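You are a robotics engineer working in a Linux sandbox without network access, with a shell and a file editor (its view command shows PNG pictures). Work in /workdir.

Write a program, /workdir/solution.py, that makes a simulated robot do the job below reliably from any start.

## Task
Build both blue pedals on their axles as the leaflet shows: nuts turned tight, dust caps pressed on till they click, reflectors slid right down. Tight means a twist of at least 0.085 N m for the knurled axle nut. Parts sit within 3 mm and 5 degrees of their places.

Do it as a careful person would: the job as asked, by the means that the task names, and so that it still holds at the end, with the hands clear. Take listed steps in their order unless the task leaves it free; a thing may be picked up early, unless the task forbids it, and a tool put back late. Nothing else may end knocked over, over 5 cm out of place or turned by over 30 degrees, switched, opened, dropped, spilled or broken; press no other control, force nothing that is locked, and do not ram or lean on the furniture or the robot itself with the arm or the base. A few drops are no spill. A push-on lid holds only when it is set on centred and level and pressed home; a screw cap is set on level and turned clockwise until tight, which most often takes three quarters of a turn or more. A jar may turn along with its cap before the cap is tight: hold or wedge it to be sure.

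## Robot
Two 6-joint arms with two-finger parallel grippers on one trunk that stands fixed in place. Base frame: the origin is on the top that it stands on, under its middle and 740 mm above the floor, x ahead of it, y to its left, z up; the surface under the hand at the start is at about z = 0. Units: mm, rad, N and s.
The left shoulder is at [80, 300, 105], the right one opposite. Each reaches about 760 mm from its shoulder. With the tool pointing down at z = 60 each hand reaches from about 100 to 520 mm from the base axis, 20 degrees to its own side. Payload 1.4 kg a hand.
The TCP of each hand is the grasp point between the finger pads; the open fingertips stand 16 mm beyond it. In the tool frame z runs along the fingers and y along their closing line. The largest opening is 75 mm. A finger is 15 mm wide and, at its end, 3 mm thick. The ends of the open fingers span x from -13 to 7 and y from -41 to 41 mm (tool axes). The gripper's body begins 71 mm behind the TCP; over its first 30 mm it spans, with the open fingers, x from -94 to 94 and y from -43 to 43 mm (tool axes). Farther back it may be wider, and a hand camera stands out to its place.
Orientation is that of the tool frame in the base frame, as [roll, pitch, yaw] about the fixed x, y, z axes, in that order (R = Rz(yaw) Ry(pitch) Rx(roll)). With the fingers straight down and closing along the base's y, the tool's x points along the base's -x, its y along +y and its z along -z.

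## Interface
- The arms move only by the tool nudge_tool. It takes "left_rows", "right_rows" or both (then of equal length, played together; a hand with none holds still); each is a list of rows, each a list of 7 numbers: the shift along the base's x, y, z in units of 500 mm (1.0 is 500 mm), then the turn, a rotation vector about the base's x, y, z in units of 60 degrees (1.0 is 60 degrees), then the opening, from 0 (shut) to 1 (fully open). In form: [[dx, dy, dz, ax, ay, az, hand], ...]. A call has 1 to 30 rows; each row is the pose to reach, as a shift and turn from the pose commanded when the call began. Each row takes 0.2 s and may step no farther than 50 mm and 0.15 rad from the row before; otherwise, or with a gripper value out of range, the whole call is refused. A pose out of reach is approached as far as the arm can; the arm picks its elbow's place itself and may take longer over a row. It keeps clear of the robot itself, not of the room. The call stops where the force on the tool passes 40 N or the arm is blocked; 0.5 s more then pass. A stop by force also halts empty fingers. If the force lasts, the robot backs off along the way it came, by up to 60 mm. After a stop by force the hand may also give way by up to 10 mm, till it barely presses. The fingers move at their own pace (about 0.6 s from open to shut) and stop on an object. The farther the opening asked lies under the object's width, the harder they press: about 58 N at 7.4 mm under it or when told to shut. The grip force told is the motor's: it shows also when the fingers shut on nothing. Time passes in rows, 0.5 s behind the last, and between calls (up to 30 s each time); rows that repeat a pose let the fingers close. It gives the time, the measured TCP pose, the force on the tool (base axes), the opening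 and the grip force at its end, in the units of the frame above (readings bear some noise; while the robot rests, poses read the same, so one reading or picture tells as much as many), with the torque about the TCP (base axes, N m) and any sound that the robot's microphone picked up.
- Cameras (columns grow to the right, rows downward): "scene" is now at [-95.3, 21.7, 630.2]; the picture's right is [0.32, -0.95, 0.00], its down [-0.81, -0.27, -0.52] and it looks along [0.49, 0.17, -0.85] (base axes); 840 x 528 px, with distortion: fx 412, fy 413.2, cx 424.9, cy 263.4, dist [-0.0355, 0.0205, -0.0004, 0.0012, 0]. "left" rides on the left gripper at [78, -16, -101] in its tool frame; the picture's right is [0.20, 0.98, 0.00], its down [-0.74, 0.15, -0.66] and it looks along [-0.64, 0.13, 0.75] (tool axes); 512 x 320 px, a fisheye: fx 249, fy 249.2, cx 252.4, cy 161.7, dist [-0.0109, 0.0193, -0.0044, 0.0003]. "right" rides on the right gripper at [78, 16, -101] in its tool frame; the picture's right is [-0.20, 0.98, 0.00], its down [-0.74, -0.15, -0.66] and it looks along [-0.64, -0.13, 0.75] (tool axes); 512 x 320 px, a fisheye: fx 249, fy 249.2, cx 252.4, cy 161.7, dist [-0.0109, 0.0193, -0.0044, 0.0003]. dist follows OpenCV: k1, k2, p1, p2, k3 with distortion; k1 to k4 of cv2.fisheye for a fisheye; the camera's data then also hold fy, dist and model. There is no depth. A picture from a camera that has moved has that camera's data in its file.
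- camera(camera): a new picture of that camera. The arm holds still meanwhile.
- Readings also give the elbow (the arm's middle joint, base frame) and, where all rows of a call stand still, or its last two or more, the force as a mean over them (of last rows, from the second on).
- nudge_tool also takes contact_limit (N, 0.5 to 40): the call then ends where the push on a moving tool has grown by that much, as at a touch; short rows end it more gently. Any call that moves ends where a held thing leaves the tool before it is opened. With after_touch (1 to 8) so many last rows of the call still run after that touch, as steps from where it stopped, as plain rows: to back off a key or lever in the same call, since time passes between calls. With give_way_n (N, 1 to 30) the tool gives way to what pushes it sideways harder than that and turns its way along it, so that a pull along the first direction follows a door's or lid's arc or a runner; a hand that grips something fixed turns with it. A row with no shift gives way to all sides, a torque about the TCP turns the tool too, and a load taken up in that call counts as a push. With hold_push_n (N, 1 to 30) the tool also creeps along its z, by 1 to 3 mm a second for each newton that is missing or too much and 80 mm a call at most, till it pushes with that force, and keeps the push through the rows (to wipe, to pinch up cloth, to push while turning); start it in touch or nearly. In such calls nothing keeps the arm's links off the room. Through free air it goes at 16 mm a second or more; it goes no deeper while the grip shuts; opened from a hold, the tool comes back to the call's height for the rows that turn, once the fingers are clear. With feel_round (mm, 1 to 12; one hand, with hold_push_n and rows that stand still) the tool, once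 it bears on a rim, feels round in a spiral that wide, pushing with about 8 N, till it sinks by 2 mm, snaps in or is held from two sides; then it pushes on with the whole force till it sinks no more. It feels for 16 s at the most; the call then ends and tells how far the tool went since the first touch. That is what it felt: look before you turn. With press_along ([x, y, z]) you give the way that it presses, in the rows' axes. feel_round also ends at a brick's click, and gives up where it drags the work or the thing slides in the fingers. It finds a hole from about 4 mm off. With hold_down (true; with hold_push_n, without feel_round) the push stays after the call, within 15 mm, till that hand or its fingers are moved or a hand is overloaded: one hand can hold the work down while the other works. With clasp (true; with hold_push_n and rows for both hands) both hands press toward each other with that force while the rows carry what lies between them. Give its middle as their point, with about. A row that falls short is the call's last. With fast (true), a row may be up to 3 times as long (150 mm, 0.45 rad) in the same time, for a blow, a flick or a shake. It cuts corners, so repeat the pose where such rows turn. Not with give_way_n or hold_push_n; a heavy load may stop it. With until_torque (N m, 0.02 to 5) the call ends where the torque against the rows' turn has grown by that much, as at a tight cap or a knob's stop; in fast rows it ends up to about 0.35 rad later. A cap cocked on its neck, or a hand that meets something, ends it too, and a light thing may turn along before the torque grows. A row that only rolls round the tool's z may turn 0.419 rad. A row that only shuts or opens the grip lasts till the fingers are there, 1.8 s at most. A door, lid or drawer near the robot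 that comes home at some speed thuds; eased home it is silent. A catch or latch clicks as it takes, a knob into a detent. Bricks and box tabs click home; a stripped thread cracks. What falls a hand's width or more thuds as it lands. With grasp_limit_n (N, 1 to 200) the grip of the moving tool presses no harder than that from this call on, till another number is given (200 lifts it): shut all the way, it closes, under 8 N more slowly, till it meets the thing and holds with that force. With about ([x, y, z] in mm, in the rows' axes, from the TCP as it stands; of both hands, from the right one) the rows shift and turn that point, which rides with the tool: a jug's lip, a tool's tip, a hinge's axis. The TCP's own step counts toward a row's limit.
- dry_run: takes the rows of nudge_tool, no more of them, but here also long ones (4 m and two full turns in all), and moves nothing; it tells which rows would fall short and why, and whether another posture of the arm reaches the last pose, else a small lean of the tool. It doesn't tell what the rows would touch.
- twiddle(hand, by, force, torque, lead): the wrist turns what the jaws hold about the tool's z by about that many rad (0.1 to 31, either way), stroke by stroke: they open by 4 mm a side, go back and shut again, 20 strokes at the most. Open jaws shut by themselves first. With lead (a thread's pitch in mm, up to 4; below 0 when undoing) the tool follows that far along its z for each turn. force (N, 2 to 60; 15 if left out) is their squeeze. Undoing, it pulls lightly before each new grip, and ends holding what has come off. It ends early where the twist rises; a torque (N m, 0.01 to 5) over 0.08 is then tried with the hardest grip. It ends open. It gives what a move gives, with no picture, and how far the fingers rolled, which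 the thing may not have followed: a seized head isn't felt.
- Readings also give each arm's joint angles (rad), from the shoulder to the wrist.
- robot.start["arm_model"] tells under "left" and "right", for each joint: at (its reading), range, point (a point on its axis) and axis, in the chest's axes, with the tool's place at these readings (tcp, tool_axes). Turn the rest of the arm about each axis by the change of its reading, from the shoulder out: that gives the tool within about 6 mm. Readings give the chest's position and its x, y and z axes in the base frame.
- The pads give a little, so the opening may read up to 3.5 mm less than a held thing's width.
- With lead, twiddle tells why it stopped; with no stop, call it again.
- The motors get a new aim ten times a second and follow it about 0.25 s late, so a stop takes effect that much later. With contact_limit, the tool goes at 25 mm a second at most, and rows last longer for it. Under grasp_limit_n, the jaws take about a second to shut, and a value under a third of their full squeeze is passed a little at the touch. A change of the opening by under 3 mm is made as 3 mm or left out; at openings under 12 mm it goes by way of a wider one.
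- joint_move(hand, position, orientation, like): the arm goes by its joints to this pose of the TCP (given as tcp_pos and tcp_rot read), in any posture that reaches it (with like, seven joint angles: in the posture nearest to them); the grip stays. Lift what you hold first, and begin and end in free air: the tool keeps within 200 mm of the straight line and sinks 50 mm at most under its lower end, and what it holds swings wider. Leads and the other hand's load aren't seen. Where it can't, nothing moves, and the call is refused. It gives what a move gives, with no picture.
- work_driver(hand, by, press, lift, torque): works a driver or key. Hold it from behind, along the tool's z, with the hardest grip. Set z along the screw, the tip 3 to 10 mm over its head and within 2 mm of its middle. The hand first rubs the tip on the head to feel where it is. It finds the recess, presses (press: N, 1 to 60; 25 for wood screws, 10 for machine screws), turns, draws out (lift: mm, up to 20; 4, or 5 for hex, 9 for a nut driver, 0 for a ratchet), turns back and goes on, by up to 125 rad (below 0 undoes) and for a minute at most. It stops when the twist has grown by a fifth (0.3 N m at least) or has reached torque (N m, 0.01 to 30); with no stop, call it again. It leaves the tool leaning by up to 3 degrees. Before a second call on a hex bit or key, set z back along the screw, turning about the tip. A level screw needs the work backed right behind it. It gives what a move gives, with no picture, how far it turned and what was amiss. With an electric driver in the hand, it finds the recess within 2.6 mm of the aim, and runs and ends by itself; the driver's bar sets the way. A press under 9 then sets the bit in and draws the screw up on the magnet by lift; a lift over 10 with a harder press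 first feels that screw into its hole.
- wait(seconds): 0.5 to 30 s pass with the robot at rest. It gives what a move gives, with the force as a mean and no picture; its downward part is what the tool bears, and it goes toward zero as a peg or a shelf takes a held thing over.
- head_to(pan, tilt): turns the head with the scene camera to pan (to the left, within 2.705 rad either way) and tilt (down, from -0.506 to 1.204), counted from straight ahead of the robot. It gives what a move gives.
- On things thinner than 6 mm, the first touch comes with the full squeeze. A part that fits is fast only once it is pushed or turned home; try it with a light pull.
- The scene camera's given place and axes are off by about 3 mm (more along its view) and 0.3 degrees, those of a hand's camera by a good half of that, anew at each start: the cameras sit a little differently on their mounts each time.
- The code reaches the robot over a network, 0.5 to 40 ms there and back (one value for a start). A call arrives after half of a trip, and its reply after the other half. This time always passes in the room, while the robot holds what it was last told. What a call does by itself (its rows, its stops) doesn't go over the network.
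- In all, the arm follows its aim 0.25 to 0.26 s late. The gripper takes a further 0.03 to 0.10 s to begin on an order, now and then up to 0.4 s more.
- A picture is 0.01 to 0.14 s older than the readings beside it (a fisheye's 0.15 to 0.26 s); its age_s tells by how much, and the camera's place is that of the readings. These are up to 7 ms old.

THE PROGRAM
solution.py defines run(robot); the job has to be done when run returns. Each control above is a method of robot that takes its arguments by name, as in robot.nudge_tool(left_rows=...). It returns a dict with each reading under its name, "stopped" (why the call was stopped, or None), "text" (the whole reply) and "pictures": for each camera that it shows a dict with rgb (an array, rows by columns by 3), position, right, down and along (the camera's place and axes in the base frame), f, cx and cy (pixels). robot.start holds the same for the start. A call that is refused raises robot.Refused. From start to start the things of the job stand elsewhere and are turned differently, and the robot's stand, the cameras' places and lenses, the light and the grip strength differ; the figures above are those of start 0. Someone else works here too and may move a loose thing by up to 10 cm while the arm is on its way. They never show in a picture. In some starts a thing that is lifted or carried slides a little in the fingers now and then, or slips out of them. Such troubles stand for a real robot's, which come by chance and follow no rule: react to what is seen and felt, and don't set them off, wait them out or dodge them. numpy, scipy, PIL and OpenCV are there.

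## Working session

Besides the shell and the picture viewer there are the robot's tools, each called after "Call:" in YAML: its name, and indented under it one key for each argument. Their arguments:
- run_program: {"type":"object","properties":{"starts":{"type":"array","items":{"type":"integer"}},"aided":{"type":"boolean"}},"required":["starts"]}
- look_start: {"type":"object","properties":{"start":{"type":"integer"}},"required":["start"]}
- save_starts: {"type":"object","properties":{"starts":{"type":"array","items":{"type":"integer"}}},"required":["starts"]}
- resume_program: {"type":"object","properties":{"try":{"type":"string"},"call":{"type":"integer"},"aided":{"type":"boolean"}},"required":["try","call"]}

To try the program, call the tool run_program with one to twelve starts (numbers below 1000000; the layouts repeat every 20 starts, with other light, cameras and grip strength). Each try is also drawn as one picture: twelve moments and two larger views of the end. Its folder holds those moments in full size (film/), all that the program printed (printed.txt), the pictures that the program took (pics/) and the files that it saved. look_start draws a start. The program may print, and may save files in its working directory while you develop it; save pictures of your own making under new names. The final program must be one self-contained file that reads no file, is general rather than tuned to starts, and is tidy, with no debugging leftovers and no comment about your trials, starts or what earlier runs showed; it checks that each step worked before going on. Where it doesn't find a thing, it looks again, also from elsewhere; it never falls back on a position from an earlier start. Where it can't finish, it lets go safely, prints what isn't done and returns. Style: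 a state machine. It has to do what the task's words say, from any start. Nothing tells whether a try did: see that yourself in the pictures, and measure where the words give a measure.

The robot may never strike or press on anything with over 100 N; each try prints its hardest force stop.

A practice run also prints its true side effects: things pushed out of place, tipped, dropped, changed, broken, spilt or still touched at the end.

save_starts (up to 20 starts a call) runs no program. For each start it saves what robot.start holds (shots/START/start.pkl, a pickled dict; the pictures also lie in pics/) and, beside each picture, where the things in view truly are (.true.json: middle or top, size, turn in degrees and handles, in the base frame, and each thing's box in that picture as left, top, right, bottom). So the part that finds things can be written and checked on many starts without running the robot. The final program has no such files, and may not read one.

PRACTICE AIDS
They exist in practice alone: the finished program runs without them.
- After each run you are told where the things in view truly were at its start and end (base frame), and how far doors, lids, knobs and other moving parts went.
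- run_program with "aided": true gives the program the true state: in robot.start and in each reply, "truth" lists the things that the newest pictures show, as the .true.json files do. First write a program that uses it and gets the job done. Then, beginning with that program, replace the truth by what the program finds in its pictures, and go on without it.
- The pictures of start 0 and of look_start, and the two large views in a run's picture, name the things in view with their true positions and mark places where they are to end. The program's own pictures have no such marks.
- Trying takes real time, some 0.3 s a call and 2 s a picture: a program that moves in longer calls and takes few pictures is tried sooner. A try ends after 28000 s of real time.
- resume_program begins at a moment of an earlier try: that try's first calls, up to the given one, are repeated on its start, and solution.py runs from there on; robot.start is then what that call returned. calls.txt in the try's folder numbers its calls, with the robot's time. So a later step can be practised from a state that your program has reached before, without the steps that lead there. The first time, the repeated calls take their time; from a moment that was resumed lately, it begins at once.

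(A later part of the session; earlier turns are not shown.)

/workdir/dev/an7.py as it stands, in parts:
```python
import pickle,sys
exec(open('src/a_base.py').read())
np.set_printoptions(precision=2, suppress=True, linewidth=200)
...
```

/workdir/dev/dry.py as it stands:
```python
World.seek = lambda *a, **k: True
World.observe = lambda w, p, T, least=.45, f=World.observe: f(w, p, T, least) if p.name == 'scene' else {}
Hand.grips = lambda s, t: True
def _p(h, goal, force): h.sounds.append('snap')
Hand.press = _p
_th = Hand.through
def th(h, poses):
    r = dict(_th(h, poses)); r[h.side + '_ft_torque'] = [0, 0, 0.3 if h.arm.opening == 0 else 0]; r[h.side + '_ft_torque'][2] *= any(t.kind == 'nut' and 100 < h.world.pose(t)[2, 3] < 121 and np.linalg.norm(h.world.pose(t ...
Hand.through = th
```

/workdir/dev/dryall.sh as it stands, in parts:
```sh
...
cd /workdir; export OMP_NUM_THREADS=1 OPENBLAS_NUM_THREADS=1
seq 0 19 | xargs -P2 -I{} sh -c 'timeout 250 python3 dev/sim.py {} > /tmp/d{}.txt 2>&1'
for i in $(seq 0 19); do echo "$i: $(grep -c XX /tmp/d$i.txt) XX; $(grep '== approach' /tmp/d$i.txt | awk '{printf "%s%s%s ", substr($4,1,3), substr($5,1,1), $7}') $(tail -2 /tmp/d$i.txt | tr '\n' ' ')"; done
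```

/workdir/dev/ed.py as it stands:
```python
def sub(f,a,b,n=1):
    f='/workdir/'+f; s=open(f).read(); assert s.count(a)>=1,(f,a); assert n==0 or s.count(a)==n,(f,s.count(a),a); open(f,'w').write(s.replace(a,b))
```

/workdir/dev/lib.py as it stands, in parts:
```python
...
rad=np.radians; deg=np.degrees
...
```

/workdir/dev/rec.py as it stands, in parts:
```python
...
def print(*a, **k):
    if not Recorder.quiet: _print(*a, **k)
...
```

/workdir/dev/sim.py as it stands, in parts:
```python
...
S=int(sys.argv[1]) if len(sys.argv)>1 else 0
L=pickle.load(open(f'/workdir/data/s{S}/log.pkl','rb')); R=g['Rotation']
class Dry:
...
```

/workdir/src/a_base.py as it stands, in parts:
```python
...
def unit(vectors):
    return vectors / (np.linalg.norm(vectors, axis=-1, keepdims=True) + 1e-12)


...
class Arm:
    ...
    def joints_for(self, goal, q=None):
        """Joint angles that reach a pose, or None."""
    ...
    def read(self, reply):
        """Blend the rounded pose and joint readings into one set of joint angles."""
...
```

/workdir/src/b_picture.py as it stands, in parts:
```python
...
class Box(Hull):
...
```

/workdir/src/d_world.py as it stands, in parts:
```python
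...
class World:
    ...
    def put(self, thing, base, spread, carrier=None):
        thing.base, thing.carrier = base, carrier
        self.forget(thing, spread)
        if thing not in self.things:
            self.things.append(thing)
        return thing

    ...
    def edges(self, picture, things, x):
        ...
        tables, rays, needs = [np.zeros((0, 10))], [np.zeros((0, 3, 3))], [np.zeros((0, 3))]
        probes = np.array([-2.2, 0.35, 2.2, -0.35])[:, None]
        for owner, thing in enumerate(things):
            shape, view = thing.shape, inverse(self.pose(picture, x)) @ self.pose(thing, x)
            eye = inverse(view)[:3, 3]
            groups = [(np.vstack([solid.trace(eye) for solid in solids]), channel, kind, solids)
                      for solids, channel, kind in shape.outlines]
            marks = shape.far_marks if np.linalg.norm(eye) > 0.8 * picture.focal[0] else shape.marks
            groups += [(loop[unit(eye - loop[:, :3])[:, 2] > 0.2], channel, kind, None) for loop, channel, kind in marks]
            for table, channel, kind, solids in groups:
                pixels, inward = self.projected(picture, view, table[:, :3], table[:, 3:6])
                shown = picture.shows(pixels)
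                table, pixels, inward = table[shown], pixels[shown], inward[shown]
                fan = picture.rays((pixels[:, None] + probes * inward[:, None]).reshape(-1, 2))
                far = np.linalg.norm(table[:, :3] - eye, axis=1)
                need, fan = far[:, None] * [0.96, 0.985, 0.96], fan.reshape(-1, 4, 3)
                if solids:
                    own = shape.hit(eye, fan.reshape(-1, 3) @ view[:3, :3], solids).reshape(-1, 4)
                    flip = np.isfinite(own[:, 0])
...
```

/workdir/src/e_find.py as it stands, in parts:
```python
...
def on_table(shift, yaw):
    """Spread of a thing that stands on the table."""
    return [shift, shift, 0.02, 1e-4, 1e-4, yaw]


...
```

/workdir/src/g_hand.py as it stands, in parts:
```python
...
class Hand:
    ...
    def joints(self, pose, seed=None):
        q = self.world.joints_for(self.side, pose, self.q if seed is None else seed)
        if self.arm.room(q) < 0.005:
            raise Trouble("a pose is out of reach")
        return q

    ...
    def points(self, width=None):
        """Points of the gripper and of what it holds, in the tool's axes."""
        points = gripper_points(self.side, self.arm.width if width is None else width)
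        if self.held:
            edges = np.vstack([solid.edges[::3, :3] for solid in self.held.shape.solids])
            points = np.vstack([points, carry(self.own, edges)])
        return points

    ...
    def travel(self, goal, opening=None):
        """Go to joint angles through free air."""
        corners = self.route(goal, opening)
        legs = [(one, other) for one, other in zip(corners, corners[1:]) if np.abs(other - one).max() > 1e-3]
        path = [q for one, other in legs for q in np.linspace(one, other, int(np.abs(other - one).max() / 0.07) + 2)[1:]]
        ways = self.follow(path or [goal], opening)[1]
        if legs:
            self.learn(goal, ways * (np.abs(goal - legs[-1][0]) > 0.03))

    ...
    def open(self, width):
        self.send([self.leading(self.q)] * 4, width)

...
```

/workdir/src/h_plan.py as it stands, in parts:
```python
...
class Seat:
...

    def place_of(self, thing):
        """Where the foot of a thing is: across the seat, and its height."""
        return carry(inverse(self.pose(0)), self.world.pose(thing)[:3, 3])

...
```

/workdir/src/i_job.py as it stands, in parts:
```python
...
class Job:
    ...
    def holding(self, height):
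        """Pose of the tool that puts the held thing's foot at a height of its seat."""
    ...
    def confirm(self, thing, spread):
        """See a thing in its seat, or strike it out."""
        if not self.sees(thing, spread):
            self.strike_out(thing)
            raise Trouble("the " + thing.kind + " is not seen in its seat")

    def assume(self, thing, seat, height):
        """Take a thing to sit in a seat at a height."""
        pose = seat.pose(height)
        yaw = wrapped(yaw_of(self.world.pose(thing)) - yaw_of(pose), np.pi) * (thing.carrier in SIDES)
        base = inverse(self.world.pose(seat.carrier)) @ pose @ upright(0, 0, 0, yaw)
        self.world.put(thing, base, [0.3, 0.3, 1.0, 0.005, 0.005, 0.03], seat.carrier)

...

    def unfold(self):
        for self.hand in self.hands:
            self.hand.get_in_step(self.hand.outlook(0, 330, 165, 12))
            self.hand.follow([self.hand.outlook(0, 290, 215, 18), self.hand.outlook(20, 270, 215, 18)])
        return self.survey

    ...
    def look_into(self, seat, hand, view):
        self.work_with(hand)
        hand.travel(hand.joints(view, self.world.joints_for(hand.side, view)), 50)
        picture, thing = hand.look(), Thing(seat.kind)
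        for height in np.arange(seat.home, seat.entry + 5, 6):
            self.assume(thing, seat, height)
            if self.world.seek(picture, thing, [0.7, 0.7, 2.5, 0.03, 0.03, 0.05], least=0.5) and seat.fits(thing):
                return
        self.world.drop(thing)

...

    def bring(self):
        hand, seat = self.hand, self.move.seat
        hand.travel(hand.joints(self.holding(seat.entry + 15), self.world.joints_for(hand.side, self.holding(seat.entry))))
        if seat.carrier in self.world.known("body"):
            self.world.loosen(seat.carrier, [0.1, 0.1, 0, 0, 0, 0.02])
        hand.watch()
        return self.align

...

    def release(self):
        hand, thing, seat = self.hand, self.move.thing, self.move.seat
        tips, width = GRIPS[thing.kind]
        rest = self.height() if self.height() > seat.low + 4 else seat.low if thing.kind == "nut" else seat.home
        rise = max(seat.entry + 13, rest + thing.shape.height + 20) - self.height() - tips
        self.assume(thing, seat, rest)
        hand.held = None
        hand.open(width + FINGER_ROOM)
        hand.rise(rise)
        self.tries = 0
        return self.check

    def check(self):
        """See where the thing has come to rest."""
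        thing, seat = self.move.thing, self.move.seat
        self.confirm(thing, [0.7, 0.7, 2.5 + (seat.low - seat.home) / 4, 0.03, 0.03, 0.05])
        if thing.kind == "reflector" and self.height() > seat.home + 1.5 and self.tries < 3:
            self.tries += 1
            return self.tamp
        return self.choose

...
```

```bash
cd /workdir; cat > /tmp/e4.py <<'E'
exec(open('dev/ed.py').read())
sub('src/h_plan.py','''    def place_of(self, thing):
''','''    def spread(self, shift, rise, tilt, yaw):
        """How far off a thing may sit here; on the table it can neither rise nor tilt."""
        return on_table(shift, yaw) if self.carrier is None else [shift, shift, rise, tilt, tilt, yaw]

    def place_of(self, thing):
''')
sub('src/i_job.py',"self.world.put(thing, base, [0.3, 0.3, 1.0, 0.005, 0.005, 0.03], seat.carrier)","self.world.put(thing, base, seat.spread(0.3, 1.0, 0.005, 0.03), seat.carrier)")
sub('src/i_job.py',"self.confirm(thing, [0.7, 0.7, 2.5 + (seat.low - seat.home) / 4, 0.03, 0.03, 0.05])","self.confirm(thing, seat.spread(0.7, 2.5 + (seat.low - seat.home) / 4, 0.03, 0.05))")
sub('src/i_job.py',"thing, [0.7, 0.7, 2.5, 0.03, 0.03, 0.05], least=0.5)","thing, seat.spread(0.7, 2.5, 0.03, 0.05), least=0.5)")
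E
python3 /tmp/e4.py; cat src/b_picture.py; cat src/[a-z]_*.py > /tmp/final.py; awk 'length>120{print FILENAME":"FNR": "length}' src/*.py; python3 -m pyflakes /tmp/final.py 2>&1 | head; python3 - <<'E'
import ast,re,collections
s=open('/tmp/final.py').read(); t=ast.parse(s)
names=set()
for n in ast.walk(t):
    if isinstance(n,(ast.FunctionDef,ast.ClassDef)): names.add(n.name)
    if isinstance(n,ast.Name) and isinstance(n.ctx,ast.Store): names.add(n.id)
    if isinstance(n,ast.Attribute) and isinstance(n.ctx,ast.Store): names.add(n.attr)
loads=collections.Counter([n.id for n in ast.walk(t) if isinstance(n,ast.Name) and isinstance(n.ctx,ast.Load)]+[n.attr for n in ast.walk(t) if isinstance(n,ast.Attribute) and isinstance(n.ctx,ast.Load)])
print('never read:',sorted(n for n in names if not loads[n]))
E
ls runs/*/log.pkl | tr '\n' ' '
```

```text
# ---------------------------------------------------------------- pictures

class Picture:
    """One camera picture: its lens, and colour channels scaled by the colour of the table."""

    TABLE = np.array([150.0, 120.0, 90.0])
    CHANNELS = {"light": (0.35, 0.45, 0.2), "dark": (-0.2, -0.25, -0.12), "wood": (1.0, 0.0, -0.5),
                "blue": (-0.6, 0.0, 0.6), "steel": (-0.66, 0.0, 1.1), "orange": (0.9, -1.2, 0.0),
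                "red": (0.5, -1.0, 0.5), "green": (-0.5, 1.0, -0.5)}

    def __init__(self, name, data):
        self.name = name
        self.rgb = np.asarray(data["rgb"], np.float32)
        self.size = np.array(self.rgb.shape[1::-1])
        self.focal = np.array([data["f"], data.get("fy", data["f"])], float)
        self.centre = np.array([data["cx"], data["cy"]], float)
        self.dist = np.r_[np.array(data.get("dist", []), float), np.zeros(5)]
        self.fisheye = data.get("model") == "fisheye"
        axes = np.array([data["right"], data["down"], data["along"]], float).T
        self.told = frame(data["position"], Rotation.from_matrix(axes).as_matrix())
        self.planes = {}

    def distort(self, flat):
        k, (x, y), r2 = self.dist, flat.T, (flat ** 2).sum(1)
        if self.fisheye:
            return flat * (1 + r2 * (k[0] + r2 * (k[1] + r2 * (k[2] + r2 * k[3]))))[:, None]
        skew = np.c_[2 * k[2] * x * y + k[3] * (r2 + 2 * x * x), k[2] * (r2 + 2 * y * y) + 2 * k[3] * x * y]
        return flat * (1 + r2 * (k[0] + r2 * (k[1] + r2 * k[4])))[:, None] + skew

    def pixels(self, points):
        """Pixels of points in the camera's axes."""
        if self.fisheye:
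            radius = np.hypot(points[:, 0], points[:, 1]) + 1e-9
            flat = points[:, :2] * (np.minimum(np.arctan2(radius, points[:, 2]), 1.5) / radius)[:, None]
        else:
            flat = np.clip(points[:, :2] / np.maximum(points[:, 2:], 1e-3), -2, 2)
        return self.distort(flat) * self.focal + self.centre

    def rays(self, pixels):
        """Unit rays, in the camera's axes, through pixels."""
        seen = (np.asarray(pixels, float) - self.centre) / self.focal
        flat = seen.copy()
        for _ in range(4):
            flat += seen - self.distort(flat)
        if self.fisheye:
            angle = np.linalg.norm(flat, axis=1)
            return np.c_[flat * np.sinc(angle / np.pi)[:, None], np.cos(angle)]
        return unit(np.c_[flat, np.ones(len(flat))])

    def shows(self, pixels, margin=5):
        inside = ((pixels > margin) & (pixels < self.size - 1 - margin)).all(1)
        if self.fisheye:
            inside &= np.linalg.norm((pixels - self.centre) / self.focal, axis=1) < 1.0
        return inside

    def balance(self, table_colour):
        self.rgb = self.rgb * (self.TABLE / np.maximum(table_colour, 10)).astype(np.float32)

    def plane(self, channel, blur=0.0):
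        if (channel, blur) not in self.planes:
            plane = self.rgb @ np.float32(self.CHANNELS[channel])
            self.planes[channel, blur] = cv2.GaussianBlur(plane, (0, 0), blur) if blur else plane
        return self.planes[channel, blur]


def sampled(image, pixels):
    """Values of an image at a two-dimensional array of pixels."""
    return cv2.remap(image, pixels.astype(np.float32), None, cv2.INTER_LINEAR, borderMode=cv2.BORDER_REPLICATE)


# ---------------------------------------------------------------- shapes

SPACING = 2.0


def segment(first, last):
    """Points, directions and statistical weights along a straight edge."""
    first, last = np.array(first, float), np.array(last, float)
    length = np.linalg.norm(last - first)
    count = int(np.clip(length / SPACING + 0.3, 2, 14 + length / 8))
    share = (np.arange(count)[:, None] + 0.5) / count
    weight = min(0.5 + length / 15, 3.0) / count
    return np.c_[first + (last - first) * share, np.tile(unit(last - first), (count, 1)), np.full(count, weight)]


def circle(x, y, z, radius):
    count = 32 if radius > 5 else 16
    angle = np.arange(count) * 2 * np.pi / count
    cos, sin, one = np.cos(angle), np.sin(angle), np.ones(count)
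    return np.c_[x + radius * cos, y + radius * sin, z * one, -sin, cos, 0 * one, one / 5]


def rectangle(x, y, z, length, width):
    corners = [(x + i * length / 2, y + j * width / 2, z) for i, j in ((-1, -1), (1, -1), (1, 1), (-1, 1))]
    return np.vstack([segment(corners[i - 1], corners[i]) for i in range(4)])


class Hull:
    """A convex solid."""

    def __init__(self, corners):
        self.corners = np.array(corners, float)
        hull = ConvexHull(self.corners)
        self.planes = np.unique(hull.equations.round(6), axis=0)
        creases = {tuple(sorted(np.delete(facet, k)))
                   for facet, beside, plane in zip(hull.simplices, hull.neighbors, hull.equations)
                   for k in range(3) if plane[:3] @ hull.equations[beside[k], :3] < 0.9999}
        self.edges = np.vstack([segment(*self.corners[list(pair)]) for pair in sorted(creases)])

    def trace(self, eye):
        return self.edges

    def hit(self, eye, rays):
        """How far each ray goes till it enters the solid."""
        slope = rays @ self.planes[:, :3].T
        reach = -(self.planes[:, :3] @ eye + self.planes[:, 3]) / np.where(slope == 0, 1e-12, slope)
        enter = np.where(slope < 0, reach, 0).max(1)
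        return np.where(enter < np.where(slope >= 0, reach, np.inf).min(1), enter, np.inf)

    def distance(self, points):
        return (points @ self.planes[:, :3].T + self.planes[:, 3]).max(1)


class Box(Hull):
    def __init__(self, x, y, length, width, low, high):
        super().__init__([(x + i * length / 2, y + j * width / 2, z)
                          for i in (-1, 1) for j in (-1, 1) for z in (low, high)])
        self.middle = np.array([x, y, (low + high) / 2])
        self.half = np.array([length, width, high - low]) / 2

    def distance(self, points):
        beyond = np.abs(points - self.middle) - self.half
        return np.linalg.norm(np.maximum(beyond, 0), axis=1) + np.minimum(beyond.max(1), 0)


class Rod:
    """An upright cylinder."""

    def __init__(self, x, y, diameter, low, high):
        self.middle, self.radius, self.low, self.high = np.array([x, y], float), diameter / 2, low, high
        self.edges = np.vstack([circle(x, y, z, self.radius) for z in (low, high)])
        self.corners = self.edges[:, :3]

    def trace(self, eye):
        away = eye[:2] - self.middle
        spread = np.arccos(min(1.0, self.radius / (np.linalg.norm(away) + 1e-9)))
        angles = np.arctan2(away[1], away[0]) + np.array([-spread, spread])
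        sides = self.middle + self.radius * np.c_[np.cos(angles), np.sin(angles)]
        return np.vstack([self.edges] + [segment((*side, self.low), (*side, self.high)) for side in sides])

    def hit(self, eye, rays):
        away = eye[:2] - self.middle
        square = (rays[:, :2] ** 2).sum(1) + 1e-12
        nearest = -(rays[:, :2] @ away) / square
        chord = nearest ** 2 - (away @ away - self.radius ** 2) / square
        half = np.sqrt(np.maximum(chord, 0))
        ends = (np.array([[self.low], [self.high]]) - eye[2]) / np.where(rays[:, 2] == 0, 1e-12, rays[:, 2])
        enter = np.maximum(np.maximum(nearest - half, ends.min(0)), 0)
        return np.where((chord > 0) & (enter < np.minimum(nearest + half, ends.max(0))), enter, np.inf)

    def distance(self, points):
        beyond = np.c_[np.linalg.norm(points[:, :2] - self.middle, axis=1) - self.radius,
                       np.abs(points[:, 2] - (self.low + self.high) / 2) - (self.high - self.low) / 2]
        return np.linalg.norm(np.maximum(beyond, 0), axis=1) + np.minimum(beyond.max(1), 0)


RISES, FALLS, CHANGES, STRIPE = 1, -1, 0, 2


class Shape:
    """Solids, and the edges by which a picture shows them.

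    An outline is (solids, channel, kind); a mark is (loop on a level face, channel, kind).
    The kind tells what the channel does on the way in across the edge.
    From afar, a small thing may show other marks.
    """

    def __init__(self, solids, outlines=(), marks=(), far_marks=None):
        self.solids, self.outlines, self.marks, self.far_marks = solids, outlines, marks, far_marks or marks
        self.corners = np.vstack([solid.corners for solid in solids])
        self.middle = (self.corners.min(0) + self.corners.max(0)) / 2
        self.reach = np.linalg.norm(self.corners - self.middle, axis=1).max()
        self.height = self.corners[:, 2].max()

    def hit(self, eye, rays, solids=None):
        depth = np.full(len(rays), np.inf)
        near = np.linalg.norm(np.cross(rays, self.middle - eye), axis=1) < self.reach
        if near.any():
            depth[near] = np.min([solid.hit(eye, rays[near]) for solid in solids or self.solids], axis=0)
        return depth

    def distance(self, points):
        return np.min([solid.distance(points) for solid in self.solids], axis=0)
src/d_world.py:230: 121
src/g_hand.py:206: 121
src/i_job.py:265: 123
python3.13: No module named pyflakes
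never read: ['_']
runs/003_start0/log.pkl runs/005_start0/log.pkl runs/007_start0/log.pkl runs/008_start0/log.pkl runs/008_start1/log.pkl runs/008_start2/log.pkl runs/008_start3/log.pkl runs/008_start4/log.pkl runs/008_start5/log.pkl runs/008_start6/log.pkl runs/008_start7/log.pkl runs/008_start8/log.pkl runs/008_start9/log.pkl runs/009_start10/log.pkl runs/009_start11/log.pkl runs/009_start12/log.pkl runs/009_start13/log.pkl runs/009_start14/log.pkl runs/009_start15/log.pkl runs/009_start16/log.pkl runs/009_start17/log.pkl runs/009_start18/log.pkl runs/009_start19/log.pkl runs/010_start18/log.pkl runs/012_start0/log.pkl runs/013_start0/log.pkl runs/014_start0/log.pkl runs/017_start0/log.pkl runs/017_start1/log.pkl runs/019_start0/log.pkl runs/019_start20/log.pkl runs/019_start40/log.pkl runs/019_start60/log.pkl runs/019_start61/log.pkl runs/019_start62/log.pkl runs/019_start80/log.pkl runs/022_start145/log.pkl 
```

```bash
cd /workdir; grep -n "\.distance\|\.half" src/*.py dev/rec.py dev/lib.py; cat > /tmp/e5.py <<'E'
exec(open('dev/ed.py').read())
f='src/b_picture.py'
sub(f,'''
    def distance(self, points):
        return (points @ self.planes[:, :3].T + self.planes[:, 3]).max(1)
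''','')
sub(f,'''        self.half = np.array([length, width, high - low]) / 2

    def distance(self, points):
        beyond = np.abs(points - self.middle) - self.half
        return np.linalg.norm(np.maximum(beyond, 0), axis=1) + np.minimum(beyond.max(1), 0)
''','')
sub(f,'''
    def distance(self, points):
        beyond = np.c_[np.linalg.norm(points[:, :2] - self.middle, axis=1) - self.radius,
                       np.abs(points[:, 2] - (self.low + self.high) / 2) - (self.high - self.low) / 2]
        return np.linalg.norm(np.maximum(beyond, 0), axis=1) + np.minimum(beyond.max(1), 0)
''','')
sub(f,'''
    def distance(self, points):
        return np.min([solid.distance(points) for solid in self.solids], axis=0)
''','')
sub(f,'''class Box(Hull):
''','''class Box(Hull):
    """An upright block."""

''')
sub('src/d_world.py','''            groups += [(loop[unit(eye - loop[:, :3])[:, 2] > 0.2], channel, kind, None) for loop, channel, kind in marks]
''','''            groups += [(loop[unit(eye - loop[:, :3])[:, 2] > 0.2], channel, kind, None)
                       for loop, channel, kind in marks]
''')
sub('src/g_hand.py','''        path = [q for one, other in legs for q in np.linspace(one, other, int(np.abs(other - one).max() / 0.07) + 2)[1:]]
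''','''        path = [q for one, other in legs
                for q in np.linspace(one, other, int(np.abs(other - one).max() / 0.07) + 2)[1:]]
''')
sub('src/i_job.py','''    def bring(self):
        hand, seat = self.hand, self.move.seat
        hand.travel(hand.joints(self.holding(seat.entry + 15), self.world.joints_for(hand.side, self.holding(seat.entry))))
''','''    def bring(self):
        """Carry the thing to above its seat."""
        hand, seat = self.hand, self.move.seat
        hand.travel(hand.joints(self.holding(seat.entry + 15),
                                self.world.joints_for(hand.side, self.holding(seat.entry))))
''')
sub('src/i_job.py','''    def release(self):
''','''    def release(self):
        """Open the fingers and draw them up."""
''')
sub('src/i_job.py','''    def unfold(self):
''','''    def unfold(self):
        """Take both hands out of the head's view."""
''')
sub('dev/sim.py',"open(f'/workdir/data/s{S}/log.pkl','rb')","open(f'/workdir/runs/00{8+S//10}_start{S}/log.pkl' if S!=18 else '/workdir/runs/010_start18/log.pkl','rb')")
s=open('src/a_base.py').read()
open('src/a_base.py','w').write('''"""Builds two pedals on their axles: bearings, bodies, nuts, dust caps and reflectors.

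Each picture refines one estimate of where the things and the hands truly are (World). A Hand moves
an arm to true poses. Job is the state machine that works through the leaflet and checks each step.
Lengths are in mm, angles in rad.
"""
'''+s)
E
python3 /tmp/e5.py; timeout 570 dev/dryall.sh | cut -c1-230
```

```text
src/b_picture.py:131:        self.half = np.array([length, width, high - low]) / 2
src/b_picture.py:134:        beyond = np.abs(points - self.middle) - self.half
src/b_picture.py:195:        return np.min([solid.distance(points) for solid in self.solids], axis=0)
src/e_find.py:52:    return 25.0 * (strange | leaflets) + 3.5 * CELL * cv2.distanceTransform(leaflets, cv2.DIST_L2, 3)
0: 0 XX; redl1.2 redr1.4 bodr2.2 bodl2.5 grel1.5 grer1.7 nutl2.5 nutr2.7 capl1.5 capr1.7 refl1.9 refl1.8 refr3.2 refl3.3  Both pedals are built. dry run ok, dry_run calls 320 
1: 0 XX; redl1.3 redr1.4 bodl1.5 bodr1.6 grel1.5 grel1.7 nutl2.5 nutr2.6 capr1.4 capl1.8 refl2.7 refl2.9 refl3.0 refr3.2  Both pedals are built. dry run ok, dry_run calls 214 
2: 0 XX; redl1.3 redr1.3 bodr1.4 bodl1.5 grel1.5 grer1.7 nutl2.5 nutr2.6 capl1.5 capr1.8 refr3.0 refr3.0 refr3.2 refl3.3  Both pedals are built. dry run ok, dry_run calls 496 
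3: 0 XX; redl1.2 redr1.4 bodl1.9 bodr2.1 grel1.6 grer1.6 nutr2.7 nutl2.8 capr1.4 capl1.5 refl1.8 refl1.8 refl3.4 refr3.7  Both pedals are built. dry run ok, dry_run calls 566 
4: 0 XX; redl1.2 redr1.4 bodl1.4 bodr1.5 grel1.5 grer1.6 nutr2.7 nutl2.7 capl1.5 capr1.6 refl1.7 refl2.9 refl3.0 refr3.4  Both pedals are built. dry run ok, dry_run calls 228 
5: 0 XX; redl1.3 redl1.4 bodl1.9 bodr2.1 grel1.6 grel1.6 nutl2.5 nutr3.0 capl1.5 capl1.9 refl2.7 refl2.7 refl3.0 refl3.2  Both pedals are built. dry run ok, dry_run calls 404 
6: 0 XX; redl1.2 redr1.4 bodr1.6 bodl1.7 grel1.5 grer1.7 nutr2.7 nutl2.8 capl1.3 capr1.6 refl2.0 refl2.2 refr3.1 refl3.5  Both pedals are built. dry run ok, dry_run calls 338 
7: 0 XX; redl1.2 redr1.4 bodl1.6 bodl1.7 grel1.5 grer1.7 nutl2.5 nutr2.7 capl1.5 capr1.7 refl1.7 refl2.0 refl3.1 refr3.3  Both pedals are built. dry run ok, dry_run calls 344 
8: 0 XX; redl1.2 redr1.4 bodl1.6 bodl2.0 grel1.5 grer1.7 nutr2.8 nutl2.8 capl1.5 capr1.7 refl2.9 refl3.0 refl3.1 refr3.4  Both pedals are built. dry run ok, dry_run calls 366 
9: 0 XX; redl1.1 redl1.4 bodl1.4 bodr2.0 grel1.7 grel1.8 nutl2.5 nutl3.0 capl1.2 capr1.4 refl3.2 refl2.8 refl3.3 refl3.8  Both pedals are built. dry run ok, dry_run calls 588 
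10: 0 XX; redr1.4 redl1.4 bodl1.9 bodr2.4 grer1.6 grel1.6 nutr2.7 nutl3.0 capl1.2 capr1.6 refl2.6 refl2.9 refl3.0 refr3.4  Both pedals are built. dry run ok, dry_run calls 310 
11: 0 XX; redl1.2 redr1.5 bodr1.5 bodl1.5 grel1.5 grer2.0 nutr2.5 nutr2.9 capl1.3 capr1.4 refr2.3 refl2.8 refr2.9 refr3.4  Both pedals are built. dry run ok, dry_run calls 676 
12: 0 XX; redl1.2 redr1.4 bodl2.2 bodl2.5 grel1.5 grer1.6 nutl2.5 nutr2.7 capl1.6 capr1.6 refl1.9 refl1.9 refl3.1 refr3.3  Both pedals are built. dry run ok, dry_run calls 334 
13: 0 XX; redl1.3 redr1.4 bodl1.6 bodr2.4 grer1.6 grel1.7 nutl2.5 nutl2.7 capl1.5 capr1.7 refl1.8 refl1.8 refl3.3 refr3.6  Both pedals are built. dry run ok, dry_run calls 594 
14: 0 XX; redr1.2 redl1.3 bodl1.4 bodr1.5 grel1.5 grer1.7 nutl2.5 nutr2.5 capl1.5 capr1.5 refr2.6 refl2.6 refl2.7 refr3.6  Both pedals are built. dry run ok, dry_run calls 656 
15: 0 XX; redl1.2 redr1.4 bodl1.5 bodr1.6 grel1.5 grer1.6 nutl2.5 nutr3.1 capl1.2 capr1.9 refl2.9 refl3.1 refr3.1 refr3.5  Both pedals are built. dry run ok, dry_run calls 158 
16: 0 XX; redl1.2 redr1.4 bodr1.6 bodl1.9 grel1.5 grer1.6 nutl2.7 nutr2.9 capl1.5 capr1.6 refl2.8 refl2.8 refl3.2 refr3.2  Both pedals are built. dry run ok, dry_run calls 360 
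17: 0 XX; redl1.3 redr1.3 bodl1.5 bodr1.7 grel1.5 grer1.5 nutl2.5 nutr2.9 capl1.3 capr1.6 refl3.0 refr3.0 refl3.1 refr3.3  Both pedals are built. dry run ok, dry_run calls 253 
18: 1 XX;                                         ^^ KeyError: 'scene' 
19: 0 XX; redl1.3 redr1.4 bodl1.5 bodr1.8 grer1.6 grel1.6 nutr2.7 nutl2.8 capl1.5 capr1.6 refl2.8 refl2.7 refl3.2 refr3.3  Both pedals are built. dry run ok, dry_run calls 442 
```

```bash
cd /workdir; export OMP_NUM_THREADS=1 OPENBLAS_NUM_THREADS=1; sed -i "s| if S!=18 else '/workdir/runs/010_start18/log.pkl'||" dev/sim.py; timeout 200 python3 dev/sim.py 18 2>&1 | tail -2; cat src/[a-z]_*.py > solution.py; python3 -c "import solution; print(solution.run)"; rm -rf __pycache__ /tmp/src_024; cp -r src /tmp/src_024; mkdir -p keep; cp solution.py keep/solution_024.py; wc -l solution.py; awk 'length>120' solution.py
```

```text
Both pedals are built.
dry run ok, dry_run calls 244
<function run at 0x7fa2d8dfb600>
1923 solution.py
```

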